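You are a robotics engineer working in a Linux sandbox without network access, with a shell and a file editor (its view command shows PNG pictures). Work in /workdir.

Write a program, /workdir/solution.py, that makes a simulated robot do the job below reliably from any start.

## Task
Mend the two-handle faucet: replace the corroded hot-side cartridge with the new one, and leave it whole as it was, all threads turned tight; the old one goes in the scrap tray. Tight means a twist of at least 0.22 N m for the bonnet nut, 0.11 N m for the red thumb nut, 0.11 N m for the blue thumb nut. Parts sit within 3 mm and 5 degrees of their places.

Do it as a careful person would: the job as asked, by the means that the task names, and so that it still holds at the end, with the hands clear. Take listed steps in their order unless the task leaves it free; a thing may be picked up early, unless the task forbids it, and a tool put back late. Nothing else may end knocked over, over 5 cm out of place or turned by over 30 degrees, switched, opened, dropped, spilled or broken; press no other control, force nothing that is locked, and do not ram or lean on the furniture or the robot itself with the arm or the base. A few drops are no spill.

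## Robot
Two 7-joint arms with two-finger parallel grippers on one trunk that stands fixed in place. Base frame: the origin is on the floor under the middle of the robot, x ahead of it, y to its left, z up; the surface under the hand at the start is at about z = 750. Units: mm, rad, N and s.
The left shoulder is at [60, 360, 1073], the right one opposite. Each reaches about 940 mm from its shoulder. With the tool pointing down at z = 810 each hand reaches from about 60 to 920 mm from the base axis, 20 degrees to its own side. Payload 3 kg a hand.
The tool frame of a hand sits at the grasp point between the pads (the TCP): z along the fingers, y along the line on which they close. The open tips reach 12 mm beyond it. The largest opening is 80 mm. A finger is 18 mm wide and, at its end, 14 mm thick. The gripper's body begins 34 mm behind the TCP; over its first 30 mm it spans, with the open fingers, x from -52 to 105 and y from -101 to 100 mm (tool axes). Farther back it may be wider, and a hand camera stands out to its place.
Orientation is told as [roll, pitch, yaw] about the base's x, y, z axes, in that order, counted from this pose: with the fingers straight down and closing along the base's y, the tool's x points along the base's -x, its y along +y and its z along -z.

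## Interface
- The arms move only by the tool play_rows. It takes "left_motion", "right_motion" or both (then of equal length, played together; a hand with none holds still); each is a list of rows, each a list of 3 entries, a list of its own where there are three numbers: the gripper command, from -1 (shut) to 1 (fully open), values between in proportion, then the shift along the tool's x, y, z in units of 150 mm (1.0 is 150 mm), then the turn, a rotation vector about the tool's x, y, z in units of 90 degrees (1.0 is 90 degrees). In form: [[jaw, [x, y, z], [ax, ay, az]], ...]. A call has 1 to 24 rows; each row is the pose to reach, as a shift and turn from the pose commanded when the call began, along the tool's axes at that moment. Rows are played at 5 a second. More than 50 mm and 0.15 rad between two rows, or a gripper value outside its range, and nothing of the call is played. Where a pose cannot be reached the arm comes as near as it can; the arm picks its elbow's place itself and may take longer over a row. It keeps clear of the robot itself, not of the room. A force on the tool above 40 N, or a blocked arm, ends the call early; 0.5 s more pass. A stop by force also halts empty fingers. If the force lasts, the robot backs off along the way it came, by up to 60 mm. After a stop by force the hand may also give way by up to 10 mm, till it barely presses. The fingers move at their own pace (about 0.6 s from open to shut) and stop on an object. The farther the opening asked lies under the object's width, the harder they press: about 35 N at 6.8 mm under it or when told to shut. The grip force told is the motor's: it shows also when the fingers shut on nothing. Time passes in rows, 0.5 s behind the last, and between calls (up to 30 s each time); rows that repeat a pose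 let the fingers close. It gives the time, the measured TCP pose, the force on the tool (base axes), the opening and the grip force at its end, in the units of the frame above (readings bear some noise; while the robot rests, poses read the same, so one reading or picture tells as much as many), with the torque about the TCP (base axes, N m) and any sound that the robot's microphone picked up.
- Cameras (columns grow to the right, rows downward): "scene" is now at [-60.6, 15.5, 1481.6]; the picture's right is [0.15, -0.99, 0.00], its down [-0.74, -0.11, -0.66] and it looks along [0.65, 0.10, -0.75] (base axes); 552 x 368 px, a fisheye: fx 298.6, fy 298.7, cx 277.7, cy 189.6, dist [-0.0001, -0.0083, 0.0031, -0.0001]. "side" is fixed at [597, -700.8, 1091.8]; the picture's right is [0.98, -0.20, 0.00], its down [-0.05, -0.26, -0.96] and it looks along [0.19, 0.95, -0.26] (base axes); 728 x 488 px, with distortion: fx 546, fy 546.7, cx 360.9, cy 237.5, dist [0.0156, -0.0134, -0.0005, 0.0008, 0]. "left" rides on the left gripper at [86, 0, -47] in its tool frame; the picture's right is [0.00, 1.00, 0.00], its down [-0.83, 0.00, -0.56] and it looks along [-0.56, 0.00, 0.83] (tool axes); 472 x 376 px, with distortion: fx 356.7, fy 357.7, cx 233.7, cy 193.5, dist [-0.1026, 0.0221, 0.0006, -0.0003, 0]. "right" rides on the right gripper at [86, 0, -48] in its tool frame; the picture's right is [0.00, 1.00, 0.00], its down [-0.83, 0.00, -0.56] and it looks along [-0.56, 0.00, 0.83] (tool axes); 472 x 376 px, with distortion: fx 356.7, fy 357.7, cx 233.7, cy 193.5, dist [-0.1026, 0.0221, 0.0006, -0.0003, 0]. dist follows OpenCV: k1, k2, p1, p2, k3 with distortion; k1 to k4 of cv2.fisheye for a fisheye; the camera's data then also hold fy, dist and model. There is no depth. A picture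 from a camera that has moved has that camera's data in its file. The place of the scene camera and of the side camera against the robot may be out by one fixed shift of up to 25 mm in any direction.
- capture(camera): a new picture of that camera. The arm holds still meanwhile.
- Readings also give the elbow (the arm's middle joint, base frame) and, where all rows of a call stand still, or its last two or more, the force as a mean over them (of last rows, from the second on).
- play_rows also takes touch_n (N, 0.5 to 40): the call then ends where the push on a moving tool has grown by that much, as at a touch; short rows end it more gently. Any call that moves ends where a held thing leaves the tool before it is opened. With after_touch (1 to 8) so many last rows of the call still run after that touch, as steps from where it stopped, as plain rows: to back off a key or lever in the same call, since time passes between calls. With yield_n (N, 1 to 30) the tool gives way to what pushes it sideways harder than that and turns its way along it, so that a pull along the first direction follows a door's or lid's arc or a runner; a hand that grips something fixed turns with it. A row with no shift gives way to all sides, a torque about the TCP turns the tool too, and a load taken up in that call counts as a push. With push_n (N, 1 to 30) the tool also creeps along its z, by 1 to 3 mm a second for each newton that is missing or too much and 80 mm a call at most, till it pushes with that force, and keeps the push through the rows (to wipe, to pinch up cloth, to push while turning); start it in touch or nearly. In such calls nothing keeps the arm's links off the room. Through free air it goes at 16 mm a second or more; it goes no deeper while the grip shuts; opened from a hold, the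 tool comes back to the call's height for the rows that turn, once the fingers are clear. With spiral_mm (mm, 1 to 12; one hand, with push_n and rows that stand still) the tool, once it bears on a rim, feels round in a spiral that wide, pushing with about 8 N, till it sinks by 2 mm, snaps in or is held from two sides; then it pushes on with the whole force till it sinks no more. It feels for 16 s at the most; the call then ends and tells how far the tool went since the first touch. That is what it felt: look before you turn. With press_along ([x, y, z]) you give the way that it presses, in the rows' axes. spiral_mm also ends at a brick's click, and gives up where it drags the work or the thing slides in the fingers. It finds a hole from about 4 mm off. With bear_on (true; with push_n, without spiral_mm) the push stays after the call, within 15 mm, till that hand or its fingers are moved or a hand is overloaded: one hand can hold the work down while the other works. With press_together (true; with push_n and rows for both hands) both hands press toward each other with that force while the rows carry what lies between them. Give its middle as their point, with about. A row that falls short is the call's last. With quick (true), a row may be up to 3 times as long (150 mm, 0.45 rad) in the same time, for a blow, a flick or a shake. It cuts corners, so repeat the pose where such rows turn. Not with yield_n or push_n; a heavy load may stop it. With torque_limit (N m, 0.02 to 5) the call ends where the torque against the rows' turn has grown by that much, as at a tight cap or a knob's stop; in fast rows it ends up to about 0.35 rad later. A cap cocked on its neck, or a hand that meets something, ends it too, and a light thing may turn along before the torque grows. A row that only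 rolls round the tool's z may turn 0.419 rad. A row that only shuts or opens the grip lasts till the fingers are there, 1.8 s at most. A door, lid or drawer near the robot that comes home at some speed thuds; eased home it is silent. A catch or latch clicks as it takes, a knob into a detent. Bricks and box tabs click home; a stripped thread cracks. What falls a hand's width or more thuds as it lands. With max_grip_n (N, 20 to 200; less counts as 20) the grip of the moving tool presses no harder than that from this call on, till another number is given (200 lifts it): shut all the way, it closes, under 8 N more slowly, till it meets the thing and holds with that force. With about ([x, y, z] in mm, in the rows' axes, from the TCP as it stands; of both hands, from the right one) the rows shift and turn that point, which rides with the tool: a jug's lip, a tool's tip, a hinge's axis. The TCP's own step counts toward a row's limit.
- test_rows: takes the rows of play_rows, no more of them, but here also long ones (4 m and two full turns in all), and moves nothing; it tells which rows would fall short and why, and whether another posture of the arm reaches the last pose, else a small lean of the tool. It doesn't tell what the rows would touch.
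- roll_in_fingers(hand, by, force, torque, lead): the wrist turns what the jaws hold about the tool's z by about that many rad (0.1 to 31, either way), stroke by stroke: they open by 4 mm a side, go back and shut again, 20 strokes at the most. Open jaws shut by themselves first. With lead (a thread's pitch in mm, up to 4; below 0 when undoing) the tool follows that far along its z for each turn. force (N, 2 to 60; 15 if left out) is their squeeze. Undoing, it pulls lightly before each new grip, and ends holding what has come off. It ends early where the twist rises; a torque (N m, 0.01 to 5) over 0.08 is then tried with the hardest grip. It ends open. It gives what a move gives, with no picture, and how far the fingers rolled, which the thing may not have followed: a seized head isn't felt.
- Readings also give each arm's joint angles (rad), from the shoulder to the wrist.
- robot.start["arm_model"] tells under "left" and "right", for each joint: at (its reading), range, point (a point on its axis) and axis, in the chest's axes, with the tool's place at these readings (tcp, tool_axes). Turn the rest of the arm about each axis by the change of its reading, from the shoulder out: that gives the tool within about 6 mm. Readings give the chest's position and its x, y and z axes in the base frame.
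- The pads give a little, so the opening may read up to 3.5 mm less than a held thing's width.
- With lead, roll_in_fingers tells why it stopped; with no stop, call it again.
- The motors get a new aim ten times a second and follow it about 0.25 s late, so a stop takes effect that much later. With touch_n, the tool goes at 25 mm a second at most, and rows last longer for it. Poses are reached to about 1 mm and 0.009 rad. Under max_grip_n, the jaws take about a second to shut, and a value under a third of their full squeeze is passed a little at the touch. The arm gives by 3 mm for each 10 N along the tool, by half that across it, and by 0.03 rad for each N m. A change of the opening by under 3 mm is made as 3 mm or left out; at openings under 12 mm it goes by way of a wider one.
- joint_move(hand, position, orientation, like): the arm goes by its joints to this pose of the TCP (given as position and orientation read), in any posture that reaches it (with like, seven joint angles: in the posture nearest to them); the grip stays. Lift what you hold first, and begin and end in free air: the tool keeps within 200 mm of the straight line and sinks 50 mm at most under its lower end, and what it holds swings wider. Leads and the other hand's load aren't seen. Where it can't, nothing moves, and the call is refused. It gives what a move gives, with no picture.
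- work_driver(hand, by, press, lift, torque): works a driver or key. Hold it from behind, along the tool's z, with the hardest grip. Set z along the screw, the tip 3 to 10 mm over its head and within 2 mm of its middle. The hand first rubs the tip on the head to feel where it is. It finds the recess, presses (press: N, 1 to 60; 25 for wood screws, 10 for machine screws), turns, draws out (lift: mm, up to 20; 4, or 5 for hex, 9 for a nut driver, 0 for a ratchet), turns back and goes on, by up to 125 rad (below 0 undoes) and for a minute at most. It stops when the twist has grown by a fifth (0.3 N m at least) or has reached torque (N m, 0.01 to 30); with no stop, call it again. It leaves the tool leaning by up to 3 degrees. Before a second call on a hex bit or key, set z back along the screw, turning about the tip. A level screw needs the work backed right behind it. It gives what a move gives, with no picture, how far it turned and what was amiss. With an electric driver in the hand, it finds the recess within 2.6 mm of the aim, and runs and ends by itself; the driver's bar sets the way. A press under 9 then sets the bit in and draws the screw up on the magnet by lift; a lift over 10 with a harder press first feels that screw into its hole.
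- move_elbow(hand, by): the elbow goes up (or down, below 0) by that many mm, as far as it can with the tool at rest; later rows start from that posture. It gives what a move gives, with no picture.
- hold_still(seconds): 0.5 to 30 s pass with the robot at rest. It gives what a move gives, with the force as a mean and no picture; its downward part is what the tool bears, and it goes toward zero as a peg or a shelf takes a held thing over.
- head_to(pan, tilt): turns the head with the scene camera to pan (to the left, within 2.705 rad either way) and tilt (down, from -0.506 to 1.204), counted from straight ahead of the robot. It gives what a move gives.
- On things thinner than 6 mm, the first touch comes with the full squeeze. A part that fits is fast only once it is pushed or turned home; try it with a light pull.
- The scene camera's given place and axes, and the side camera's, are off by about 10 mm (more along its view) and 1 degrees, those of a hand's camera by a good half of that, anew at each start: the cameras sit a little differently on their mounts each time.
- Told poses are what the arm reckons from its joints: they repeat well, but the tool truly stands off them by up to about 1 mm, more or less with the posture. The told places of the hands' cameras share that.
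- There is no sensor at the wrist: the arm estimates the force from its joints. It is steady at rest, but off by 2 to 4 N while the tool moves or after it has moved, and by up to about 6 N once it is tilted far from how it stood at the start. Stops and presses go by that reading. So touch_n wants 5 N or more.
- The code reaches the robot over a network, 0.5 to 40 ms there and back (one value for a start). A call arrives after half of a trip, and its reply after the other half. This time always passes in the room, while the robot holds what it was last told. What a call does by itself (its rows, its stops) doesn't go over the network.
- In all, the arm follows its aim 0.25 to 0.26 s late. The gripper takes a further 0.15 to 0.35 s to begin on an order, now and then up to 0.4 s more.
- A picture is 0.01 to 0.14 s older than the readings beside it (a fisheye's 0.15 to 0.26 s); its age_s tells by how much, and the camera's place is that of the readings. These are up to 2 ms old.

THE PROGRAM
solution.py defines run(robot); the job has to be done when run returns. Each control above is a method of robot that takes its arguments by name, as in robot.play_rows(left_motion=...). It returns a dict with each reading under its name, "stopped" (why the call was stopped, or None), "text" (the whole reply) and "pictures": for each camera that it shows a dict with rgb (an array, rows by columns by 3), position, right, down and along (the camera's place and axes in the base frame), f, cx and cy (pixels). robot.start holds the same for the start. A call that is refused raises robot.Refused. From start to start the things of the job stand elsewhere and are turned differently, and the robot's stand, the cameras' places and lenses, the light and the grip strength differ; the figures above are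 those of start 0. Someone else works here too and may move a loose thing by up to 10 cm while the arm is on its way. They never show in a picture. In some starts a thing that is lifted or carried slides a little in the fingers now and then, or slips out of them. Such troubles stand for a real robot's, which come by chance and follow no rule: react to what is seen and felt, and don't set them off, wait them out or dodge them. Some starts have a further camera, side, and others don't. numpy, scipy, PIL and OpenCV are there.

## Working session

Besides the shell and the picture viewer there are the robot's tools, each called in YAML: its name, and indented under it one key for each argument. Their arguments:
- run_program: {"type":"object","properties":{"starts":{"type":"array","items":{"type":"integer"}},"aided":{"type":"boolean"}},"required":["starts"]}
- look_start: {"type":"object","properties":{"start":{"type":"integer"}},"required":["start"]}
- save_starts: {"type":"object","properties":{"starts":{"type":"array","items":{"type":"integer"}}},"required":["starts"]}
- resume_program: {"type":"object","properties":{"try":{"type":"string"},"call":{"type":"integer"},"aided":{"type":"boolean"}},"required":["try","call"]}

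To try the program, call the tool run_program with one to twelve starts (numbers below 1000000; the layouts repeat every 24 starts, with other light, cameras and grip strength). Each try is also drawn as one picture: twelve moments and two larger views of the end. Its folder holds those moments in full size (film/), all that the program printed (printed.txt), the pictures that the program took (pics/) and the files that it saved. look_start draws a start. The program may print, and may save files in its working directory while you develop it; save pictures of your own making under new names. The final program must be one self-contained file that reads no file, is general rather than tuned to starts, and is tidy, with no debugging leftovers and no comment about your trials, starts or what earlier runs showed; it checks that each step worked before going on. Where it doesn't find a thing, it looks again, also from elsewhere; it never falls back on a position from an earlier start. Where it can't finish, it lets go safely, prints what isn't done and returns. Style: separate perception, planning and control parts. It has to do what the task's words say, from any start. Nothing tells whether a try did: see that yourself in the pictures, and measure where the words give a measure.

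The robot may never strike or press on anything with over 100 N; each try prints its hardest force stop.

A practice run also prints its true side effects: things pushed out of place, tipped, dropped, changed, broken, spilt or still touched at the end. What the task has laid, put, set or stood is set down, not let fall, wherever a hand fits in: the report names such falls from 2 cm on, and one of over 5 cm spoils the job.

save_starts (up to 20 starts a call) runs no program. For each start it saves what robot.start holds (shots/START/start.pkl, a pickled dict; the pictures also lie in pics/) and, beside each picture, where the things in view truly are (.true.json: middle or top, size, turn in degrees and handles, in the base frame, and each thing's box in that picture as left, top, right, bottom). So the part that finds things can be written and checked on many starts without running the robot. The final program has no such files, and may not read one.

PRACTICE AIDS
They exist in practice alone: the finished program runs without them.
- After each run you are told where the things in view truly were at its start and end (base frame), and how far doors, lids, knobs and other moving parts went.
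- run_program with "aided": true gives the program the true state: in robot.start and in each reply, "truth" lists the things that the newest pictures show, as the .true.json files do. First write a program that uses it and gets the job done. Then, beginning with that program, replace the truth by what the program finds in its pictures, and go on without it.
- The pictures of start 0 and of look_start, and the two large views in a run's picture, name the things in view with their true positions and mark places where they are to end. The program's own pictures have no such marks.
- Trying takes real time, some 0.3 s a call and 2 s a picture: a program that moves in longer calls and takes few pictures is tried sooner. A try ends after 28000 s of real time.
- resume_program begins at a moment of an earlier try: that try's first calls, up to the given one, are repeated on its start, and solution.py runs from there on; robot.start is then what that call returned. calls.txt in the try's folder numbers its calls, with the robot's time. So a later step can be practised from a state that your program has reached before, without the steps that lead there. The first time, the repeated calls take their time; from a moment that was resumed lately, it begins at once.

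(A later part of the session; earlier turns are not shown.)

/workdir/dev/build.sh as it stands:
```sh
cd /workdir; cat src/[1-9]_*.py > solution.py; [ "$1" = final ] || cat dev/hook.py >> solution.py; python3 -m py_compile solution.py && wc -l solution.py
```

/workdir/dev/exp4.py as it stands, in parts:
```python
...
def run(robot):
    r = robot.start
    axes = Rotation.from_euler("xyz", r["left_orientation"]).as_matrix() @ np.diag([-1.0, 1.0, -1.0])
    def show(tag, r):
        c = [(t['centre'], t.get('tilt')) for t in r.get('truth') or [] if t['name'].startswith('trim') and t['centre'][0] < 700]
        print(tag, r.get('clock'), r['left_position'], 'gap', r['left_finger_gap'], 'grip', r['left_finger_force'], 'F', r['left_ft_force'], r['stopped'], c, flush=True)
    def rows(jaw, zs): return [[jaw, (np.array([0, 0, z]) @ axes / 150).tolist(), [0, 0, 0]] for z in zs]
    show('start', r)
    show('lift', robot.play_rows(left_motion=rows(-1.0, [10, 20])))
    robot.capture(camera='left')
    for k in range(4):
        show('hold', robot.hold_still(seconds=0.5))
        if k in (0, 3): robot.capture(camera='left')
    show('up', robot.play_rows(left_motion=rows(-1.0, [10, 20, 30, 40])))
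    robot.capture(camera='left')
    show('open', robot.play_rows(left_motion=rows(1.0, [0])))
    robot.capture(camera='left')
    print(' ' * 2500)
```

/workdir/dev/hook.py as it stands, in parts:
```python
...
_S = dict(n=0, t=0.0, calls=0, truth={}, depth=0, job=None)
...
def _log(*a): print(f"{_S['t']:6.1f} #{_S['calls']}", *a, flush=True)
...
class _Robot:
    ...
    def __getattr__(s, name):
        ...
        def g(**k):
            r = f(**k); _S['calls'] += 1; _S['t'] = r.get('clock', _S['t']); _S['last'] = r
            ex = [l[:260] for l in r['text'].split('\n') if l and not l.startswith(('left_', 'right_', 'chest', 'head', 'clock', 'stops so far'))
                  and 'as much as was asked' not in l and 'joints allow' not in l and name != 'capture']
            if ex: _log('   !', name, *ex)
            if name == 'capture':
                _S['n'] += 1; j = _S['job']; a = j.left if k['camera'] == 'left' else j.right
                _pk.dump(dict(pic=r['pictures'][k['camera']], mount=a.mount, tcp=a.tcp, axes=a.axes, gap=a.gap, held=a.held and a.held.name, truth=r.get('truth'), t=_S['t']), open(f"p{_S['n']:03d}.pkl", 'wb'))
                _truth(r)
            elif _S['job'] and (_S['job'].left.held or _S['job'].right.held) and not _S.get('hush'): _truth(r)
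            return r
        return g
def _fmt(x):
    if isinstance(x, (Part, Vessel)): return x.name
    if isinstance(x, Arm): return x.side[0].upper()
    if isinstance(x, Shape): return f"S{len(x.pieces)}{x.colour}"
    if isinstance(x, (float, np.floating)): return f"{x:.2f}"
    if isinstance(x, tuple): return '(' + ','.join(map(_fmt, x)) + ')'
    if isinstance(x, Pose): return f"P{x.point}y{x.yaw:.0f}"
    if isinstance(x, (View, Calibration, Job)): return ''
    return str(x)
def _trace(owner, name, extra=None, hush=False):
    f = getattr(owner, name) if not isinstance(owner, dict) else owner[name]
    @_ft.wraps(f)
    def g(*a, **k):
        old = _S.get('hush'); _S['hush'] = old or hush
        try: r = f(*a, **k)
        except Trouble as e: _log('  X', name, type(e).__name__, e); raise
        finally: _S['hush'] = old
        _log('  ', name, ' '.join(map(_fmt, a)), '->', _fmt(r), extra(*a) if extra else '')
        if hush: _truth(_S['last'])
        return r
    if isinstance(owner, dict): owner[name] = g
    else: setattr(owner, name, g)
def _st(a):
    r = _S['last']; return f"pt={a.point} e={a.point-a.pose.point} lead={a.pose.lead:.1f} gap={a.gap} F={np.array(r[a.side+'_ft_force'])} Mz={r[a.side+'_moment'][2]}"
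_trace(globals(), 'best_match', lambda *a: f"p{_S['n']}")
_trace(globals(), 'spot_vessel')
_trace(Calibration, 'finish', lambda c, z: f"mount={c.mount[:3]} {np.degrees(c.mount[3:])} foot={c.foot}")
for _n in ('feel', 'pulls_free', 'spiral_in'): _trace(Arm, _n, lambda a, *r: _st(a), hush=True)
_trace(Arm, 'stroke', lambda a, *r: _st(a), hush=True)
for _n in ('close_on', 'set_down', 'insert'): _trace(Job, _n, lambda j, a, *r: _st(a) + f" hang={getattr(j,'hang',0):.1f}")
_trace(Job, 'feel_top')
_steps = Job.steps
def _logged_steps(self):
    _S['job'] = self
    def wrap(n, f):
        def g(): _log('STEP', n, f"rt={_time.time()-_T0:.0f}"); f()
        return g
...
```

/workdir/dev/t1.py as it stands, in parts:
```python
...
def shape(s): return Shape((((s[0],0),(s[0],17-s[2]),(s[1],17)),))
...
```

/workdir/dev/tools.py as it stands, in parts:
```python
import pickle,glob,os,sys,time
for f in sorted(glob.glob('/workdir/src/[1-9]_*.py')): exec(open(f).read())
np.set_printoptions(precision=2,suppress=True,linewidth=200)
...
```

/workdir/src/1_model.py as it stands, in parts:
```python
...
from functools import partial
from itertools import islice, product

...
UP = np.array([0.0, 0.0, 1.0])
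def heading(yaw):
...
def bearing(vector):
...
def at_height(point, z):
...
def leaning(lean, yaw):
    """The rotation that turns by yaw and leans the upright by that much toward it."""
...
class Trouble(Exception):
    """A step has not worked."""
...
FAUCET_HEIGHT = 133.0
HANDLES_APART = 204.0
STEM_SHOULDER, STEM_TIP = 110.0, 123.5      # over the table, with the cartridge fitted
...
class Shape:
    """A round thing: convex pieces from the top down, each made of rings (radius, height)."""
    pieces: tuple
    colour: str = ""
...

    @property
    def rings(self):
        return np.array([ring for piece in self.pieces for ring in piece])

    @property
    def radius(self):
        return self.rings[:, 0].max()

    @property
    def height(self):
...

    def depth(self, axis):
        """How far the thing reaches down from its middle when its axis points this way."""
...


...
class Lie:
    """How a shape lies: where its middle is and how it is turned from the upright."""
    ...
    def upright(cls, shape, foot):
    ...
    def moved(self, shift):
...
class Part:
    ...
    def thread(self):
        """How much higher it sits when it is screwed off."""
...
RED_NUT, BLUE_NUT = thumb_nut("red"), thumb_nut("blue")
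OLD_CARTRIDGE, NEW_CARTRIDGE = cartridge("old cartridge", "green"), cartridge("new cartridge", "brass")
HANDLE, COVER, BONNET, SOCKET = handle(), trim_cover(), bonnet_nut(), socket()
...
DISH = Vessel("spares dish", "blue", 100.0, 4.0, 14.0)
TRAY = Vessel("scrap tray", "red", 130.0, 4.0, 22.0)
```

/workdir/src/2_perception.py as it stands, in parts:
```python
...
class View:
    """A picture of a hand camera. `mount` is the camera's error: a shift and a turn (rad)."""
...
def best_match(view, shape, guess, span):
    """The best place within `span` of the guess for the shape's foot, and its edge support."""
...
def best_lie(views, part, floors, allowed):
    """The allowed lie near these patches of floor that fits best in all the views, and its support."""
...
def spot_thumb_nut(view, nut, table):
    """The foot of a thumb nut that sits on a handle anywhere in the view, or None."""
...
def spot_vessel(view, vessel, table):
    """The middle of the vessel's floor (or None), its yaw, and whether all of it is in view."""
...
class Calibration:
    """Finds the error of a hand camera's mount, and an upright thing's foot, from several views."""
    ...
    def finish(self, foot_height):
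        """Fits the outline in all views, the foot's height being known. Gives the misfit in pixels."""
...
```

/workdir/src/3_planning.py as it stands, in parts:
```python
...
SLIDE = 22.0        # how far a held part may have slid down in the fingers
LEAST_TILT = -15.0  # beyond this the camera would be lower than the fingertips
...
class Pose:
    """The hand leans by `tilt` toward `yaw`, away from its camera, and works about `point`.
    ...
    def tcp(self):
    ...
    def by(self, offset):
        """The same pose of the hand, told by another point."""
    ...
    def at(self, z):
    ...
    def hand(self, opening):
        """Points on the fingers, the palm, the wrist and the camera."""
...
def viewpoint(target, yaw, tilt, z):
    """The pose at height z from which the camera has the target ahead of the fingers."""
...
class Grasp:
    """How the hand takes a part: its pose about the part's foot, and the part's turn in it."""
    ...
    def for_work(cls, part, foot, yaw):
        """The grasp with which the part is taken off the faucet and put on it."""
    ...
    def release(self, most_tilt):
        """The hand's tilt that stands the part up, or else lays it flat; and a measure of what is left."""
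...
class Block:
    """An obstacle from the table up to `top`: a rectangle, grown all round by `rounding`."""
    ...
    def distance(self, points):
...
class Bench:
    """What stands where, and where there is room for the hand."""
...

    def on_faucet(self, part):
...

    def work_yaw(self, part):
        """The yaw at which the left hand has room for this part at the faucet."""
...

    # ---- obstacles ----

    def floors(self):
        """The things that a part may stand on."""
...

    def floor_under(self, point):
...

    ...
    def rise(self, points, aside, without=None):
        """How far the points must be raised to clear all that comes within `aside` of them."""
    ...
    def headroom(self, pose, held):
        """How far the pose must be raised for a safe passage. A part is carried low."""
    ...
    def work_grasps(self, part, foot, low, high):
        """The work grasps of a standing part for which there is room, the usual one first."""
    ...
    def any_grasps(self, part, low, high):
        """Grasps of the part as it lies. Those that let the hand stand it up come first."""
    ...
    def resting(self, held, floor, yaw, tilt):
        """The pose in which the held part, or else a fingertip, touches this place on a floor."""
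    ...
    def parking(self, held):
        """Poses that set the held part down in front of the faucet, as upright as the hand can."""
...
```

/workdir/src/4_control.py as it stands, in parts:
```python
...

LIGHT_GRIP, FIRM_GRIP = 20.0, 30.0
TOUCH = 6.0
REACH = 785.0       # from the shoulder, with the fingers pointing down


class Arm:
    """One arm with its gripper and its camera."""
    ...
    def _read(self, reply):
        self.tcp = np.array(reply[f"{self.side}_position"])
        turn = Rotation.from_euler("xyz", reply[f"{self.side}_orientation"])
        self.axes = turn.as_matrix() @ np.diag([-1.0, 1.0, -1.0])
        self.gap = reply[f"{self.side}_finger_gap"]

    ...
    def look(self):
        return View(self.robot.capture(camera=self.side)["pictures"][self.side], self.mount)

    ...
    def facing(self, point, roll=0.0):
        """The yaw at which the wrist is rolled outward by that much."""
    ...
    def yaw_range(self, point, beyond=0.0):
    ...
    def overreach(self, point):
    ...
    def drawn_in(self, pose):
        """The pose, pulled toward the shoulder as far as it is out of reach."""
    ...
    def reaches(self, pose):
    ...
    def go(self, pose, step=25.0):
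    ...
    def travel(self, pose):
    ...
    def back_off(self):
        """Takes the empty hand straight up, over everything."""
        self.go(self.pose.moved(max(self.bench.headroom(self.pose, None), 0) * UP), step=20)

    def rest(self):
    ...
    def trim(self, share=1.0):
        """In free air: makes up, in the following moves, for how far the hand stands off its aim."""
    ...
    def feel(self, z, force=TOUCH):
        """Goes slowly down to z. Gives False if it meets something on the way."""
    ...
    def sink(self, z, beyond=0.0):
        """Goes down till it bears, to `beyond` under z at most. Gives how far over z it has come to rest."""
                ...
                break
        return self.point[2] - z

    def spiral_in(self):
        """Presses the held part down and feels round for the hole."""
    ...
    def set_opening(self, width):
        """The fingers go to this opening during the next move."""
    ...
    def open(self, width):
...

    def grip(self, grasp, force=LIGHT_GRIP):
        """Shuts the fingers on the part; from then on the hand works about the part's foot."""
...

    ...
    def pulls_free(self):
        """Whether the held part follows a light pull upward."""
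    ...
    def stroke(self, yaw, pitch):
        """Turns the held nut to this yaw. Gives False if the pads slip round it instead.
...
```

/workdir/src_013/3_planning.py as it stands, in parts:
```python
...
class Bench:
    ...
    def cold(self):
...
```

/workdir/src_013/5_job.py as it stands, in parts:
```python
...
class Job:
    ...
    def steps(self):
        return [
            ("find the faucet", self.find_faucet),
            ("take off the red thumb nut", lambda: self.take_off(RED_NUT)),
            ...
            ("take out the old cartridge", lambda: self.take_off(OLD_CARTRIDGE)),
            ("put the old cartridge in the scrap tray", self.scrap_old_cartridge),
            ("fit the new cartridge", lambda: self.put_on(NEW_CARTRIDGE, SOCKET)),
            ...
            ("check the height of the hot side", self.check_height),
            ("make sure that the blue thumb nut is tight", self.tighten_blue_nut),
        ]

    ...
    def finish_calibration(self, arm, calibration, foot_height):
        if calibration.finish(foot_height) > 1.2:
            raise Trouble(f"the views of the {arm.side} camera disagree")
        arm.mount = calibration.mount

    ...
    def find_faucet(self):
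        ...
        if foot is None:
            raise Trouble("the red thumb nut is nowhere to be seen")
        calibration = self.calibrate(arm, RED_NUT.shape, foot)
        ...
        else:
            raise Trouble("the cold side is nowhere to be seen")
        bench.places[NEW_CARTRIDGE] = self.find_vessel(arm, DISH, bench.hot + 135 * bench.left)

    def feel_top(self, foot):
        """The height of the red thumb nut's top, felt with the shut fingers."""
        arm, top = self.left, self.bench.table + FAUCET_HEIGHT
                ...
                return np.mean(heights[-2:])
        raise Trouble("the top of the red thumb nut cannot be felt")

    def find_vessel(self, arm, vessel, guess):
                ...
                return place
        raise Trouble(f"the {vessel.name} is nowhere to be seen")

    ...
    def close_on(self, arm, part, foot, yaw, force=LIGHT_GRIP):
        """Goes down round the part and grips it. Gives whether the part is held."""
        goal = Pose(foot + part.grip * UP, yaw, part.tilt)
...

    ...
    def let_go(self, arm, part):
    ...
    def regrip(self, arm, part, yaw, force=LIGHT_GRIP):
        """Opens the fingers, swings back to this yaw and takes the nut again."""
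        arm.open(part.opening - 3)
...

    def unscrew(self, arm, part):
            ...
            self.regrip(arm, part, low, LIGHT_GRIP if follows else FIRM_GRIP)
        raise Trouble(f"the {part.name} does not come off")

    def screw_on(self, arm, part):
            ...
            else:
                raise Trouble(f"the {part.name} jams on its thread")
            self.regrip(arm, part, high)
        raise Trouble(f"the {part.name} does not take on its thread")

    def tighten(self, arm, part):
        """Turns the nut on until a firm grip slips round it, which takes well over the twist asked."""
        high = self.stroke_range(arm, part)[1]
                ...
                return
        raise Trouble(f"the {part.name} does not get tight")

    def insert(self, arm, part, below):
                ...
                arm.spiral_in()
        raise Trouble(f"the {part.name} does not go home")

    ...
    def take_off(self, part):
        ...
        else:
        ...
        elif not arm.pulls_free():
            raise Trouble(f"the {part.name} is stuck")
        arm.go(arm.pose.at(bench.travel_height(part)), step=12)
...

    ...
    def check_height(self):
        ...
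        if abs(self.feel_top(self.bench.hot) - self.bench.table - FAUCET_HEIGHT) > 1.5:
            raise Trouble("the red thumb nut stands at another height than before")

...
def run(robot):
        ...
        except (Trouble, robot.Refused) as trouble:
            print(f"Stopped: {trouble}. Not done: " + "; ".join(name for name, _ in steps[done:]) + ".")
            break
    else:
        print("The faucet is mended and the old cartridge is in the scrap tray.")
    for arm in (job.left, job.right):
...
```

```bash
cd /workdir; git --version 2>/dev/null; cp src/5_job.py dev/5_job_old.py; rm src/5_job.py
cat > src/5_scout.py <<'EOF'


# ======================================================================================
# Looking about: perception with the arm's help
# ======================================================================================

ATTEMPTS = 6
FOUND, SURE = 0.45, 0.52            # the edge support of a shape that is found, and of one beyond doubt
VIEW_HEIGHT = FAUCET_HEIGHT + 27    # the hand's least height over the table for a picture


class Scout:
    """Takes an arm's camera to the things, and notes on the bench where they are."""

    def __init__(self, arm):
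        self.arm, self.bench = arm, arm.bench
        self.calibrated = False

    # ---- views ----

    def view_of(self, target, yaw, tilt=0.0, higher=0.0):
        z = max(self.bench.table + VIEW_HEIGHT, target[2] + 65) + higher
        self.arm.travel(self.arm.drawn_in(viewpoint(target, yaw, tilt, z)))
        return self.arm.look()

    def views_around(self, place):
        """Wide views of the place and of what is around it."""
        for shift in ((0, 0, 0), (-90, 0, 0), (0, 100, 0), (0, -100, 0), (70, 0, 0)):
            yield self.view_of(place + shift, self.arm.facing(place), higher=70)

    def views_from_all_sides(self, place, higher=0.0):
        return [self.view_of(place, self.arm.facing(place, roll), higher=higher) for roll in (90, 0, -90, -170)]

    def match(self, shape, guess, span, yaw, tilt=0.0):
        """The foot of an upright shape near the guess, and its support, from a view right over it."""
        return best_match(self.view_of(guess + shape.height * UP, yaw, tilt), shape, guess, span)

    # ---- calibration ----

    def calibrate(self, shape, foot, foot_height):
        """Calibrates the camera on an upright thing. `foot_height` is a function of its place."""
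        arm, calibration = self.arm, Calibration(shape, foot)
        arm.set_opening(80)
        for roll, higher, aside in ((10, 52, 40), (10, 52, -40), (100, 52, 0), (100, 0, 0),
                                    (-80, 0, 0), (-80, 52, 0), (-170, 17, 0)):
            yaw = arm.facing(foot, roll)
            point = at_height(calibration.foot, self.bench.table + VIEW_HEIGHT + higher)
            arm.travel(Pose(point + aside * heading(yaw + 90), yaw))
            arm.mount = calibration.mount
            calibration.add(arm.look())
        if len(calibration.sightings) < 6 or calibration.finish(foot_height(calibration.foot)) > 1.2:
            raise Trouble(f"the views of the {arm.side} camera disagree")
        arm.mount, self.calibrated = calibration.mount, True
        return calibration.foot

    def feel_top(self, foot):
        """The height of the red thumb nut's top, felt with the shut fingers."""
        arm, top = self.arm, self.bench.table + FAUCET_HEIGHT
        arm.set_opening(0)
        arm.travel(Pose(at_height(foot, top + 26), arm.pose.yaw))
        heights = []
        for _ in range(ATTEMPTS):
            if not arm.feel(top - 10):
                heights.append(arm.tcp[2] - SHUT_TIPS)
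            arm.go(arm.pose.moved(6 * UP))
            if len(heights) > 1 and abs(heights[-1] - heights[-2]) < 0.7:
                arm.back_off()
                return np.mean(heights[-2:])
        raise Trouble("the top of the red thumb nut cannot be felt")

    # ---- the faucet and the vessels ----

    def find_faucet(self, first_pictures):
        """Finds the red thumb nut, calibrates the camera on it and feels how high it stands."""
        arm, bench = self.arm, self.bench

        def views():
            yield from (View(picture, np.zeros(6)) for picture in first_pictures)
            for y in (200.0, 0.0, 400.0):
                arm.travel(Pose(np.array([520.0, y, bench.table + 330]), 0.0))
                yield arm.look()

        def nut_level(foot):
            bench.table = self.feel_top(foot) - FAUCET_HEIGHT
            return bench.table + RED_NUT.level

        for view in views():
            foot = spot_thumb_nut(view, RED_NUT, bench.table)
            if foot is not None:
                bench.hot = self.calibrate(RED_NUT.standing, foot, nut_level)
                return self.find_cold_side()
        raise Trouble("the red thumb nut is nowhere to be seen")

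    def find_cold_side(self):
        bench = self.bench
        for view in self.views_around(bench.hot + 0.6 * HANDLES_APART * heading(-90)):
            blue = spot_thumb_nut(view, BLUE_NUT, bench.table)
            if blue is not None and abs(np.hypot(*(blue - bench.hot)[:2]) - HANDLES_APART) < 8:
                bench.cold = bench.hot + HANDLES_APART * heading(bearing(blue - bench.hot))
                return
        raise Trouble("the cold side is nowhere to be seen")

    def find_fitted(self, part, yaw, tilt):
        """Finds a side of the faucet anew, by its topmost part, from where the hand will work."""
        bench = self.bench
        seat = bench.seat(part)
        wide = (best_match(view, part.fitted, seat, 120) for view in self.views_around(seat))
        for guess, support in chain([(seat, 1.0)], wide):
            if support > FOUND:
                foot, support = self.match(part.fitted, guess, 8, yaw, tilt)
            if support > FOUND:
                break
        else:
            raise Trouble(f"the {part.name} is not to be seen on the faucet")
        if part is BLUE_NUT:
            bench.cold = foot
        else:
            bench.hot = foot
            if np.linalg.norm(foot - seat) > 8:
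                self.find_cold_side()

    def find_vessel(self, vessel, guess):
        """Notes where the vessel is, and gives the middle of its floor."""
        bench = self.bench
        for view in self.views_around(guess):
            middle, yaw, whole = spot_vessel(view, vessel, bench.table)
            if middle is not None and not whole:
                view = self.view_of(middle, self.arm.pose.yaw, higher=70)
                middle, yaw, whole = spot_vessel(view, vessel, bench.table)
            if whole:
                bench.vessels[vessel] = Block(middle, middle[2], 0, yaw, (vessel.side / 2,) * 2)
                return middle
        raise Trouble(f"the {vessel.name} is nowhere to be seen")

    # ---- the loose parts ----

    def locate(self, part, yaw=None, tilt=0.0):
        """Finds a loose part anew: with one look if it stands where it stood, or else by a search."""
        bench, lie = self.bench, self.bench.lies[part]
        if part not in bench.astray and lie.stands:
            yaw = self.arm.facing(lie.middle) if yaw is None else yaw
            foot, support = self.match(part.standing, lie.foot, 15, yaw, tilt)
            if support > FOUND:
                bench.lies[part] = Lie.upright(part.shape, foot)
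                return
        bench.astray.add(part)
        bench.lies[part] = bench.settled(self.search(part))
        bench.astray.remove(part)

    def search(self, part):
        """The lie of a part that may lie anyhow. It looks where the part was, then farther off."""
        bench, allowed = self.bench, partial(self.bench.could_lie, part)
        best = (None, FOUND)
        for place in bench.search_places(bench.lies[part].middle):
            lie, _ = best_lie(self.views_from_all_sides(place, higher=50), part, bench.patches(place), allowed)
            if lie:
                floor = at_height(lie.middle, lie.points[:, 2].min())
                closer = best_lie(self.views_from_all_sides(lie.middle), part, [floor], allowed)
                best = max(best, closer, key=lambda pair: pair[1])
            if best[1] > SURE:
                break
        if not best[0]:
            raise Trouble(f"the {part.name} is nowhere to be seen")
        return best[0]

    def take_stock(self, part):
        """After a mishap with the part: looks whether it has fallen onto its place, and where the others are."""
        bench = self.bench
        if part in bench.astray:
            self.arm.set_opening(80)
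            bench.slack[part] = part.thread
            if self.match(part.standing, bench.seat(part), 4, bench.work_yaw(part), part.tilt)[1] > SURE:
                bench.note_fitted(part)
            for other in [other for other in bench.lies if other is not part]:
                self.locate(other)
EOF
cat > src/6_fitter.py <<'EOF'


# ======================================================================================
# Handling the parts
# ======================================================================================

class Fitter:
    """Does the handwork with one arm."""

    def __init__(self, arm):
        self.arm, self.bench, self.scout = arm, arm.bench, Scout(arm)

    # ---- picking up and setting down ----

    def close_on(self, grasp, force=LIGHT_GRIP):
        """Goes down round the part and grips it."""
        arm, bench, part, goal = self.arm, self.bench, grasp.part, grasp.pose
        top = max(grasp.lie(goal).points[:, 2].max(), bench.table + COVER.shape.height)
        arm.set_opening(grasp.opening)
        arm.travel(goal.moved((top + 4 - goal.hand(grasp.opening)[:, 2].min()) * UP))
        arm.trim()
        if part in bench.lies:
            bench.astray.add(part)
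        if arm.sink(goal.point[2]) > 2:
            raise Trouble(f"something is in the way of the fingers at the {part.name}")
        arm.grip(grasp, force)
        bench.note_taken(part)

    def work_grasp(self, part):
        """The work grasp for a loose part, or None if it does not stand, or stands badly."""
        arm, lie = self.arm, self.bench.lies[part]
        grasps = self.bench.work_grasps(part, lie.foot, *arm.yaw_range(lie.foot)) if lie.stands else ()
        return next((grasp for grasp in islice(grasps, 20) if arm.reaches(grasp.pose)), None)

    def take_as_it_lies(self, part):
        arm = self.arm
        grasps = self.bench.any_grasps(part, *arm.yaw_range(self.bench.lies[part].middle, beyond=10))
        grasp = next((grasp for grasp in grasps[:80] if arm.reaches(grasp.pose)), None)
        if not grasp:
            self.bench.astray.add(part)
            raise Trouble(f"the fingers cannot get at the {part.name}")
        self.close_on(grasp)

    def stand_ready(self, part):
        """Sees to it that a loose part stands upright with room around it. Gives its work grasp."""
        for _ in range(ATTEMPTS):
            self.arm.set_opening(part.opening)
            grasp = None if part in self.bench.astray else self.work_grasp(part)
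            self.scout.locate(part, *((grasp.pose.yaw, grasp.pose.tilt) if grasp else ()))
            grasp = self.work_grasp(part)
            if grasp:
                return grasp
            self.take_as_it_lies(part)
            self.park()
            self.bench.astray.add(part)
        raise Trouble(f"the {part.name} does not stand up")

    def pick_up(self, part):
        """Takes a loose part in its work grasp, after a last look from close by."""
        arm, bench = self.arm, self.bench
        pose = self.stand_ready(part).pose
        arm.travel(pose.moved((part.shape.height + 38 - part.grip) * UP))
        foot, support = best_match(arm.look(), part.standing, pose.point, 6)
        if support < 0.8 * FOUND:
            bench.astray.add(part)
            raise Trouble(f"the {part.name} is no longer in its place")
        self.close_on(Grasp.for_work(part, foot, pose.yaw))

    def set_down(self, poses):
        """Lowers the held part at the first of these poses where it finds a floor, and lets go."""
        arm, bench, held = self.arm, self.bench, self.arm.held
        for pose in islice(filter(arm.reaches, poses), ATTEMPTS):
            arm.travel(pose)
            early = arm.sink(pose.point[2], beyond=12)
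            lie = held.lie(pose)
            if -10 < early < SLIDE:
                bench.note_set_down(held.part, lie, doubtful=abs(early) > 3)
                return arm.let_go()
            bench.blocked.append(Block(lie.middle, bench.table + max(early, 10), 10))
        raise Trouble(f"there is no place for the {held.part.name}")

    def park(self):
        self.set_down(self.bench.parking(self.arm.held))

    def free_hand(self):
        """After a mishap: sets down what the hand holds, and takes the hand up."""
        held = self.arm.held
        if held and not self.bench.on_faucet(held.part):
            self.park()
            self.bench.astray.add(held.part)
        self.arm.let_go()

    # ---- threads ----

    def stroke_range(self, part):
        if part.tilt:
            return self.bench.work_yaw(part) - 30, self.bench.work_yaw(part) + 30
        return self.arm.yaw_range(self.bench.seat(part))

    def regrip(self, part, yaw, force=LIGHT_GRIP):
        """Opens the fingers, swings back to this yaw and takes the nut again."""
        grasp = Grasp.for_work(part, self.bench.seat(part), yaw)
        self.arm.open(part.opening - 3)
        self.arm.go(grasp.pose)
        self.arm.grip(grasp, force)

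    def unscrew(self, part):
        """Turns the held nut off its thread."""
        arm, slack = self.arm, self.bench.slack
        low, high = self.stroke_range(part)
        follows = False
        for _ in range(int((part.turns + 2) * 360 / (high - low))):
            start = arm.pose.yaw
            if follows:
                arm.turn(high, part.pitch)
            else:
                follows = arm.stroke(high, part.pitch)
            slack[part] = min(slack[part] + follows * part.pitch * (high - start) / 360, part.thread)
            if slack[part] > part.thread - 0.05 * part.pitch and arm.pulls_free():
                return
            self.regrip(part, low, LIGHT_GRIP if follows else FIRM_GRIP)
        raise Trouble(f"the {part.name} does not come off")

    def screw_on(self, part):
        """Turns the held nut down its thread, until the light grip slips round it."""
        arm, slack = self.arm, self.bench.slack
        low, high = self.stroke_range(part)
        arm.go(arm.pose.moved(-0.7 * UP))
        for _ in range(int((part.turns + 2) * 360 / (high - low))):
            start = arm.pose.yaw
            if not arm.stroke(low, part.pitch):
                if slack[part] > 0.4 * part.pitch:
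                    raise Trouble(f"the {part.name} jams on its thread")
                slack[part] = 0.0
                return
            slack[part] = max(slack[part] - part.pitch * (start - low) / 360, 0.0)
            self.regrip(part, high)
        raise Trouble(f"the {part.name} does not take on its thread")

    def tighten(self, part):
        """Turns the nut on until a firm grip slips round it, which takes well over the twist asked."""
        yaw = np.mean(self.stroke_range(part))
        for _ in range(2 * ATTEMPTS):
            self.regrip(part, yaw + 30, FIRM_GRIP)
            if not self.arm.stroke(yaw - 30, 0.0):
                return
        raise Trouble(f"the {part.name} does not get tight")

    # ---- at the faucet ----

    def grip_fitted(self, part, yaw):
        self.arm.set_opening(part.opening)
        self.scout.find_fitted(part, yaw, part.tilt)
        self.close_on(Grasp.for_work(part, self.bench.seat(part), yaw), FIRM_GRIP if part.pitch else LIGHT_GRIP)

    def insert(self, part, yaw):
        """Lowers the held part over the stem, or into the socket, until it is home."""
        arm, bench = self.arm, self.bench
        bench.slack[part] = part.thread
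        seat = bench.seat(part)
        arm.travel(replace(arm.pose, point=seat, yaw=yaw))
        for z in bench.narrows():
            if z > seat[2] and arm.feel(z + 4):
                arm.trim()
        early = arm.sink(seat[2], beyond=5)
        for _ in range(2):
            if early > 1.5:
                arm.spiral_in()
                early = arm.sink(seat[2], beyond=5)
        if not -2.5 < early <= 1.5:
            raise Trouble(f"the {part.name} does not go home")
        bench.note_fitted(part)

    def lift_off(self, part):
        """Takes the part off the faucet, if it is on it, and parks it."""
        bench = self.bench
        self.scout.take_stock(part)
        if bench.on_faucet(part):
            self.grip_fitted(part, self.stroke_range(part)[0] if part is RED_NUT else bench.work_yaw(part))
            if part.pitch:
                self.unscrew(part)
            elif not self.arm.pulls_free():
                raise Trouble(f"the {part.name} is stuck")
            bench.stack.remove(part)
            self.park()

    def take_off(self, part):
        self.lift_off(part)
        self.stand_ready(part)

    def put_on(self, part):
        """Fits the part. If an earlier attempt has left it on the faucet, it begins by taking it off."""
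        bench = self.bench
        self.lift_off(part)
        yaw = self.stroke_range(part)[1] if part is RED_NUT else bench.work_yaw(part)
        self.arm.set_opening(part.opening)
        self.scout.find_fitted(bench.stack[-1], yaw, part.tilt)
        self.pick_up(part)
        self.insert(part, yaw)
        if part.pitch:
            self.screw_on(part)
            self.tighten(part)
        self.arm.let_go()
        self.scout.find_fitted(part, self.arm.pose.yaw, part.tilt)

    def put_in(self, part, vessel):
        """Sets a loose part down in the middle of a vessel."""
        arm, bench = self.arm, self.bench
        for _ in range(ATTEMPTS):
            arm.set_opening(part.opening)
            self.scout.locate(part)
            if bench.lies_in(part, vessel):
                return
            self.take_as_it_lies(part)
            self.set_down(bench.places_in(vessel, arm.held))
        raise Trouble(f"the {part.name} does not stay in the {vessel.name}")
EOF
cat > src/7_job.py <<'EOF'


# ======================================================================================
# The job
# ======================================================================================

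class Job:
    def __init__(self, robot):
        self.robot, self.bench = robot, Bench()
        self.left, self.right = (Fitter(Arm(robot, side, self.bench)) for side in ("left", "right"))

    def steps(self):
        off, on = (RED_NUT, HANDLE, COVER, BONNET, OLD_CARTRIDGE), (NEW_CARTRIDGE, BONNET, COVER, HANDLE)
        return [
            ("find the faucet", self.find_faucet),
            ("find the new cartridge", self.find_new_cartridge),
            *((f"take off the {part.name}", partial(self.left.take_off, part)) for part in off),
            ("put the old cartridge in the scrap tray", self.scrap_old_cartridge),
            *((f"fit the {part.name}", partial(self.left.put_on, part)) for part in on),
            ("fit the red thumb nut", self.fit_red_nut),
            ("make sure that the blue thumb nut is tight", self.tighten_blue_nut),
        ]

    def find_faucet(self):
        self.right.arm.rest()
        self.left.scout.find_faucet([self.robot.start["pictures"][side] for side in ("left", "right")])

    def find_new_cartridge(self):
        floor = self.left.scout.find_vessel(DISH, self.bench.place(240, 0))
        self.bench.lies[NEW_CARTRIDGE] = Lie.upright(NEW_CARTRIDGE.shape, floor)
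        self.left.scout.locate(NEW_CARTRIDGE)

    def scrap_old_cartridge(self):
        """The left hand has stood the old cartridge on the table; the right hand takes it from there."""
        bench, left, right, part = self.bench, self.left, self.right, OLD_CARTRIDGE

        def out_of_reach():
            return right.arm.overreach(bench.lies[part].middle) > -15

        if not right.scout.calibrated or out_of_reach():
            right.arm.rest()
            left.take_off(part)
            if out_of_reach():
                left.pick_up(part)
                left.park()
                left.stand_ready(part)
        left.arm.rest()
        if not right.scout.calibrated:
            foot = bench.lies[part].foot
            bench.lies[part] = Lie.upright(part.shape, right.scout.calibrate(part.standing, foot, lambda _: foot[2]))
        right.scout.find_vessel(TRAY, bench.place(-240, 30))
        right.put_in(part, TRAY)
        right.arm.rest()
        bench.note_taken(part)

    def fit_red_nut(self):
        bench = self.bench
        self.left.put_on(RED_NUT)
        if abs(self.left.scout.feel_top(bench.hot) - bench.table - FAUCET_HEIGHT) > 1.5:
            raise Trouble("the red thumb nut stands at another height than before")

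    def tighten_blue_nut(self):
        fitter, other = (self.left, self.right) if self.bench.cold[1] > 0 else (self.right, self.left)
        other.arm.rest()
        fitter.grip_fitted(BLUE_NUT, np.mean(fitter.stroke_range(BLUE_NUT)) + 30)
        fitter.tighten(BLUE_NUT)
        fitter.arm.let_go()

    def persist(self, name, step):
        """Does the step, again after a mishap. Gives whether it has worked."""
        for _ in range(ATTEMPTS):
            try:
                self.left.free_hand()
                self.right.free_hand()
                step()
                return True
            except (Trouble, self.robot.Refused) as trouble:
                print(f"While trying to {name}: {trouble}.")
        return False

    def clear_hands(self):
        for fitter in (self.left, self.right):
            self.persist(f"take the {fitter.arm.side} hand away", fitter.arm.rest)


def run(robot):
    job = Job(robot)
    steps = job.steps()
    while steps and job.persist(*steps[0]):
        steps.pop(0)
    job.clear_hands()
    if steps:
        print("Not done: " + "; ".join(name for name, _ in steps) + ".")
    else:
        print("The faucet is mended and the old cartridge is in the scrap tray.")
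EOF
python3 - <<'EOF'
import re
def sub(f,a,b):
    s=open(f).read(); assert s.count(a)==1,(f,a,s.count(a)); open(f,'w').write(s.replace(a,b))
sub('src/1_model.py','from itertools import islice, product','from itertools import chain, islice, product')
sub('src/1_model.py','''    @property
    def points(self):''','''    @property
    def stands(self):
        return self.lean < 1

    @property
    def points(self):''')
sub('src/3_planning.py','''    # ---- obstacles ----
''','''    def narrows(self):
        """The heights, from the top down, at which a part that is put on may catch."""
        if self.stack[-1] is SOCKET:
            return [self.seat(SOCKET)[2] + SOCKET.shape.height]
        return [self.table + STEM_TIP, self.table + STEM_SHOULDER]

    # ---- the loose parts ----

    def note_taken(self, part):
        self.lies.pop(part, None)
        self.astray.discard(part)

    def note_fitted(self, part):
        self.note_taken(part)
        self.stack.append(part)

    def note_set_down(self, part, lie, doubtful):
        self.lies[part] = self.settled(lie)
        if doubtful or not lie.stands:
            self.astray.add(part)

    def settled(self, lie):
        """The lie, made exact if it is nearly that of a part which stands on a floor."""
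        floor = self.floor_under(lie.foot)
        return Lie.upright(lie.shape, floor) if lie.lean < 10 and abs(lie.foot[2] - floor[2]) < 4 else lie

    def could_lie(self, part, lie):
        """Whether this may be the part, and not its twin on the cold side or another loose part."""
        others = [self.lies[other] for other in self.lies if other is not part and other not in self.astray]
        return (lie.points[:, 2].min() > self.table - 6 and np.hypot(*(lie.middle - self.cold)[:2]) > 25
                and all(np.linalg.norm(lie.middle - other.middle) > 15 for other in others))

    def lies_in(self, part, vessel):
        floor, points = self.vessels[vessel], self.lies[part].points
        return floor.distance(points).max() <= 0 and points[:, 2].min() < floor.top + 5

    def search_places(self, last):
        places = [self.place(left, front) for left, front in product((-220, 0, 220), (150, -60))]
        return [self.floor_under(last), *sorted(places, key=lambda place: np.linalg.norm(place - last))]

    def patches(self, place):
        """The middles of the patches around the place on which a part could lie."""
        grid = [at_height(place, self.table) + (PATCH * x, PATCH * y, 0) for x, y in product(range(-2, 3), repeat=2)]
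        raised = [patch + 44 * UP for patch in grid if self.floors()[0].distance(patch) < PATCH / 2]
        return [*grid, *raised, at_height(self.hot, self.table + 90)]

    # ---- obstacles ----
''')
open('src/3_planning.py','a').write('''
    def places_in(self, vessel, held):
        """Poses that set the held part down in the middle of the vessel."""
        tilt, _ = held.release(-LEAST_TILT)
        for turn in (0, 45, -45, 90, -90):
            yield self.resting(held, self.vessels[vessel].middle, held.pose.yaw + turn, tilt)
''')
sub('src/4_control.py','''REACH = 785.0       # from the shoulder, with the fingers pointing down
''','''REACH = 785.0       # from the shoulder, with the fingers pointing down
SHUT_TIPS = 12.3    # how far the shut fingers reach beyond the tool's point
''')
sub('src/4_control.py','''                break
        return self.point[2] - z
''','''                break
        rest = self.point[2]
        if rest > self.pose.point[2] + 2:
            self.go(self.pose.at(rest))
        return rest - z
''')
sub('src/4_control.py','''    def grip(self, grasp''','''    def let_go(self):
        if self.held:
            self.open(self.held.opening)
        self.back_off()

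    def grip(self, grasp''')
sub('src/4_control.py','''        self.go(self.pose.moved(max(self.bench.headroom(self.pose, None), 0) * UP), step=20)
''','''        rise = self.bench.headroom(self.pose, None)
        if rise > 1:
            self.go(self.pose.moved(rise * UP), step=20)
''')
EOF
bash dev/build.sh final; python3 -m pyflakes solution.py 2>&1 | head
```

```text
1567 solution.py
python3.13: No module named pyflakes
```

```bash
cd /workdir; python3 - <<'EOF'
def sub(f,a,b):
    s=open(f).read(); assert s.count(a)==1,(f,a,s.count(a)); open(f,'w').write(s.replace(a,b))
sub('src/4_control.py','LIGHT_GRIP, FIRM_GRIP = 20.0, 30.0','LIGHT_GRIP, FIRM_GRIP, FULL_GRIP = 20.0, 30.0, 200.0')
sub('src/6_fitter.py','LIGHT_GRIP if follows else FIRM_GRIP','LIGHT_GRIP if follows else FULL_GRIP')
sub('src/7_job.py','return right.arm.overreach(bench','return bench.on_faucet(part) or right.arm.overreach(bench')
s=open('dev/hook.py').read()
s=s.replace("a = j.left if k['camera'] == 'left' else j.right","a = (j.left if k['camera'] == 'left' else j.right).arm")
s=s.replace("held=a.held and a.held.name","held=a.held and a.held.part.name")
s=s.replace("(_S['job'].left.held or _S['job'].right.held)","(_S['job'].left.arm.held or _S['job'].right.arm.held)")
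s=s.replace("and 'joints allow' not in l and name != 'capture']","and 'joints allow' not in l and name not in ('capture', 'test_rows')]")
i=s.index('def _fmt(x):'); j=s.index('def _trace(')
s=s[:i]+'''def _fmt(x):
    if isinstance(x, (Part, Vessel)): return x.name
    if isinstance(x, Arm): return x.side[0].upper()
    if isinstance(x, (Fitter, Scout)): return x.arm.side[0].upper()
    if isinstance(x, Shape): return f"S{len(x.pieces)}{x.colour}"
    if isinstance(x, Lie): return f"Lie{x.middle}l{x.lean:.0f}b{bearing(x.axis):.0f}"
    if isinstance(x, Grasp): return f"G({x.part.name},{_fmt(x.pose)},w{x.width:.0f}/{x.opening:.0f})"
    if isinstance(x, (float, np.floating)): return f"{x:.2f}"
    if isinstance(x, tuple): return '(' + ','.join(map(_fmt, x)) + ')'
    if isinstance(x, Pose): return f"P{x.point}y{x.yaw:.0f}t{x.tilt:.0f}"
    if isinstance(x, (View, Calibration, Job, list, partial)) or hasattr(x, '__next__'): return ''
    return str(x)
'''+s[j:]
i=s.index('def _st(a):'); j=s.index('_steps = Job.steps')
s=s[:i]+'''def _st(a):
    r = _S['last']; return f"pt={a.point} e={a.point-a.pose.point} gap={a.gap} F={np.array(r.get(a.side+'_ft_force', 0))}"
_trace(globals(), 'best_match', lambda *a: f"p{_S['n']}")
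_trace(globals(), 'best_lie', lambda *a: f"p{_S['n']}")
_trace(globals(), 'spot_vessel')
_trace(Calibration, 'finish', lambda c, z: f"mount={c.mount[:3]} {np.degrees(c.mount[3:])} foot={c.foot}")
for _n in ('sink', 'pulls_free', 'spiral_in', 'stroke'): _trace(Arm, _n, lambda a, *r: _st(a), hush=True)
for _n in ('close_on', 'insert'): _trace(Fitter, _n, lambda f, *r: _st(f.arm) + f" off={np.array(f.arm.pose.offset)}")
_trace(Fitter, 'set_down', lambda f, *r: _fmt(f.arm.pose))
_trace(Scout, 'feel_top')
_trace(Scout, 'search')
'''+s[j:]
s=s.replace("        if name == 'capture':\n","        if name == 'capture':\n")
s=s.replace("_S['t'] = r.get('clock', _S['t']); _S['last'] = r","_S['t'] = r.get('clock', _S['t']); _S['last'] = r if 'clock' in r and name != 'test_rows' else _S.get('last', r)")
s=s.replace("def g(): _log('STEP', n, f\"rt={_time.time()-_T0:.0f}\"); f()","def g(): _log('STEP', n, f\"rt={_time.time()-_T0:.0f}\"); f()")
open('dev/hook.py','w').write(s)
EOF
cat dev/hook.py | sed -n 1,200p | tail -45; bash dev/build.sh
```

```text
    if isinstance(x, Shape): return f"S{len(x.pieces)}{x.colour}"
    if isinstance(x, Lie): return f"Lie{x.middle}l{x.lean:.0f}b{bearing(x.axis):.0f}"
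    if isinstance(x, Grasp): return f"G({x.part.name},{_fmt(x.pose)},w{x.width:.0f}/{x.opening:.0f})"
    if isinstance(x, (float, np.floating)): return f"{x:.2f}"
    if isinstance(x, tuple): return '(' + ','.join(map(_fmt, x)) + ')'
    if isinstance(x, Pose): return f"P{x.point}y{x.yaw:.0f}t{x.tilt:.0f}"
    if isinstance(x, (View, Calibration, Job, list, partial)) or hasattr(x, '__next__'): return ''
    return str(x)
def _trace(owner, name, extra=None, hush=False):
    f = getattr(owner, name) if not isinstance(owner, dict) else owner[name]
    @_ft.wraps(f)
    def g(*a, **k):
        old = _S.get('hush'); _S['hush'] = old or hush
        try: r = f(*a, **k)
        except Trouble as e: _log('  X', name, type(e).__name__, e); raise
        finally: _S['hush'] = old
        _log('  ', name, ' '.join(map(_fmt, a)), '->', _fmt(r), extra(*a) if extra else '')
        if hush: _truth(_S['last'])
        return r
    if isinstance(owner, dict): owner[name] = g
    else: setattr(owner, name, g)
def _st(a):
    r = _S['last']; return f"pt={a.point} e={a.point-a.pose.point} gap={a.gap} F={np.array(r.get(a.side+'_ft_force', 0))}"
_trace(globals(), 'best_match', lambda *a: f"p{_S['n']}")
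_trace(globals(), 'best_lie', lambda *a: f"p{_S['n']}")
_trace(globals(), 'spot_vessel')
_trace(Calibration, 'finish', lambda c, z: f"mount={c.mount[:3]} {np.degrees(c.mount[3:])} foot={c.foot}")
for _n in ('sink', 'pulls_free', 'spiral_in', 'stroke'): _trace(Arm, _n, lambda a, *r: _st(a), hush=True)
for _n in ('close_on', 'insert'): _trace(Fitter, _n, lambda f, *r: _st(f.arm) + f" off={np.array(f.arm.pose.offset)}")
_trace(Fitter, 'set_down', lambda f, *r: _fmt(f.arm.pose))
_trace(Scout, 'feel_top')
_trace(Scout, 'search')
_steps = Job.steps
def _logged_steps(self):
    _S['job'] = self
    def wrap(n, f):
        def g(): _log('STEP', n, f"rt={_time.time()-_T0:.0f}"); f()
        return g
    return [(n, wrap(n, f)) for n, f in _steps(self)]
Job.steps = _logged_steps
_run = run
def run(robot):
    try: _run(_Robot(robot))
    except Exception: _tb.print_exc(); print(_tb.format_exc())
    _log('END', f"rt={_time.time()-_T0:.0f}"); print(' ' * 2500)
1653 solution.py
```

```bash
cd /workdir; cat > dev/mock.py <<'EOF'
"""Offline dry run: checks rows and code paths with fake perception."""
import sys, glob, time
exec(''.join(open(f).read() for f in sorted(glob.glob('/workdir/src/[1-9]_*.py'))))
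np.set_printoptions(precision=1, suppress=True)
seed=int(sys.argv[1]); P_DROP=float(sys.argv[2]); rng=np.random.default_rng(seed)
YH=[162,62,112,212,262][seed%5]
D=np.diag([-1.,1,-1])
class Rob:
    class Refused(Exception): pass
    def __init__(s):
        s.p={'left':np.array([540.,258,1113]),'right':np.array([526.,-178,1133])}; s.R={k:D.copy() for k in s.p}; s.gap={k:80. for k in s.p}; s.t=0; s.calls=0
        s.start=s.rep(); s.start['pictures']={'left':None,'right':None}
    def rep(s,st=None):
        r=dict(stopped=st,text='')
        for k in s.p:
            r[k+'_position']=s.p[k].copy(); r[k+'_orientation']=Rotation.from_matrix(s.R[k]@D).as_euler('xyz'); r[k+'_finger_gap']=s.gap[k]
        return r
    def capture(s,camera): s.calls+=1; return dict(pictures={camera:None})
    def test_rows(s,**k):
        (n,rows),=k.items(); assert len(rows)<=24,len(rows)
        return dict(text='every row is in reach')
    def play_rows(s,**k):
        side='left' if 'left_motion' in k else 'right'; rows=k[side+'_motion']; assert 1<=len(rows)<=24
        p0,R0=s.p[side],s.R[side]; pp,Rp=p0,R0; s.calls+=1; s.t+=0.5+0.2*len(rows)
        arm=getattr(JOB,side).arm
        for jaw,sh,ro in rows:
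            p=p0+R0@np.array(sh)*150; R=R0@Rotation.from_rotvec(np.array(ro)*np.pi/2).as_matrix()
            d=Rotation.from_matrix(Rp.T@R).as_rotvec(); a=np.linalg.norm(d)
            assert np.linalg.norm(p-pp)<50,('far',np.linalg.norm(p-pp))
            assert a<0.15 or (a<0.419 and np.hypot(*d[:2])<0.01 and np.linalg.norm(p-pp)<3),('turn',d,p-pp)
            pp,Rp=p,R
        s.p[side],s.R[side]=pp,Rp
        if jaw>-1: s.gap[side]=(jaw+1)*40
        if arm.held and not JOB.bench.on_faucet(arm.held.part) and 'touch_n' not in k and len(rows)>3 and rng.random()<P_DROP:
            part=arm.held.part; s.gap[side]=0
            lean=rng.choice([0,99] if part.slender else [0,90,180]); turn=leaning(lean,rng.uniform(0,360)) if lean else np.eye(3)
            b=JOB.bench
            while True:
                f=b.floor_under(pp+np.append(rng.normal(0,40,2),0)); lie=Lie(part.shape,f+part.shape.depth(turn[:,2])*UP,turn)
                if b.rise(lie.points+UP,0)<0 and f[0]>545: break
            TRUE[part]=lie; print('   drop',part.name,lie.middle,lean,round(bearing(lie.axis)))
            return s.rep('the held thing left the tool')
        return s.rep()
TRUE={}
View=lambda *a:None
def best_match(view,shape,guess,span): return guess,(0.1 if span==4 else 0.9)
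def spot_thumb_nut(view,nut,table): return np.array([773.,YH-204*(nut is BLUE_NUT),866])
def spot_vessel(view,v,table): return (np.array([773.,YH+134,754]) if v is DISH else np.array([740.,YH-342,754])),0.0,True
def best_lie(views,part,floors,allowed):
    lie=TRUE[part]; assert allowed(lie) or print('not allowed') is None; return lie,0.8
Calibration.add=lambda s,v:s.sightings.append(v); Calibration.finish=lambda s,z:0.3
Scout.feel_top=lambda s,f:883.0
def sink(s,z,beyond=0): s.feel(z); return 0.0
Arm.sink=sink
_grip=Arm.grip
def grip(s,g,force=20): s.robot.gap[s.side]=g.width; _grip(s,g,force)
Arm.grip=grip
_stroke=Arm.stroke
def stroke(s,yaw,pitch):
    if yaw<s.pose.yaw and s.bench.slack[s.held.part]<=1e-9: return False
    return _stroke(s,yaw,pitch)
Arm.stroke=stroke
_note=Bench.note_set_down
def note(b,part,lie,doubtful):
    l=lie.lean; lean=0 if l<30 else 180 if l>150 else 99 if part.slender else 90
    turn=leaning(lean,bearing(lie.axis)) if lean else np.eye(3)
    TRUE[part]=Lie(part.shape,b.floor_under(lie.middle)+part.shape.depth(turn[:,2])*UP,turn)
    a=JOB.left.arm if JOB.left.arm.held else JOB.right.arm
    print('  set',part.name,lie.middle,f'lean {l:.0f} yaw {a.pose.yaw:.0f} tilt {a.held.pose.tilt:.0f}->{a.pose.tilt:.0f}'); _note(b,part,lie,doubtful)
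Bench.note_set_down=note
_init=Job.__init__
def init(s,r):
    global JOB; JOB=s; _init(s,r)
Job.__init__=init
r=Rob(); t0=time.process_time(); run(r); print('sim',round(r.t),'calls',r.calls,'cpu',round(time.process_time()-t0))
EOF
python3 dev/mock.py 0 0; python3 dev/mock.py 1 0.2
```

```text
  set red thumb nut [638.  210.  758.5] lean 0 yaw 0 tilt 0->0
  set handle [593.  240.  763.2] lean 0 yaw 0 tilt 0->0
  set trim cover [638.  300.  766.6] lean 0 yaw 90 tilt 40->40
  set bonnet nut [638. 360. 759.] lean 0 yaw 90 tilt 40->40
  set old cartridge [593.  -40.  785.8] lean 0 yaw -90 tilt 0->0
  set old cartridge [ 740.  -180.   789.8] lean 0 yaw 15 tilt 0->0
The faucet is mended and the old cartridge is in the scrap tray.
sim 661 calls 514 cpu 2
  set red thumb nut [638.  110.  758.5] lean 0 yaw 0 tilt 0->0
  set handle [593.  140.  763.2] lean 0 yaw 0 tilt 0->0
   drop trim cover [655.9 181.1 766.6] 180 112
While trying to take off the trim cover: the trim cover has slipped out of the fingers.
  set trim cover [608.  275.  774.7] lean 97 yaw -125 tilt -15->68
  set trim cover [608.  275.  769.5] lean 7 yaw -125 tilt -15->68
   drop bonnet nut [ 619.1 -107.   759. ] 180 -89
While trying to take off the bonnet nut: the bonnet nut has slipped out of the fingers.
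  set bonnet nut [ 608.  -140.   767.9] lean 97 yaw -150 tilt -15->68
  set bonnet nut [ 608.  -140.   764.9] lean 22 yaw -150 tilt 0->68
   drop bonnet nut [ 582.7 -184.7  767.5] 90 73
While trying to take off the bonnet nut: the bonnet nut has slipped out of the fingers.
  set bonnet nut [ 608.  -140.   762.8] lean 7 yaw -150 tilt -15->68
  set bonnet nut [ 593. -185.  759.] lean 0 yaw 90 tilt 0->0
  set old cartridge [ 638.  -200.   785.8] lean 0 yaw -90 tilt 0->0
  set old cartridge [ 740.  -280.   789.8] lean 0 yaw 0 tilt 0->0
   drop bonnet nut [727.4  49.2 803.5] 90 -11
While trying to fit the bonnet nut: the bonnet nut has slipped out of the fingers.
While trying to fit the bonnet nut: the fingers cannot get at the bonnet nut.
While trying to fit the bonnet nut: the fingers cannot get at the bonnet nut.
While trying to fit the bonnet nut: the fingers cannot get at the bonnet nut.
While trying to fit the bonnet nut: the fingers cannot get at the bonnet nut.
While trying to fit the bonnet nut: the fingers cannot get at the bonnet nut.
Not done: fit the bonnet nut; fit the trim cover; fit the handle; fit the red thumb nut; make sure that the blue thumb nut is tight.
sim 1045 calls 621 cpu 7
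```

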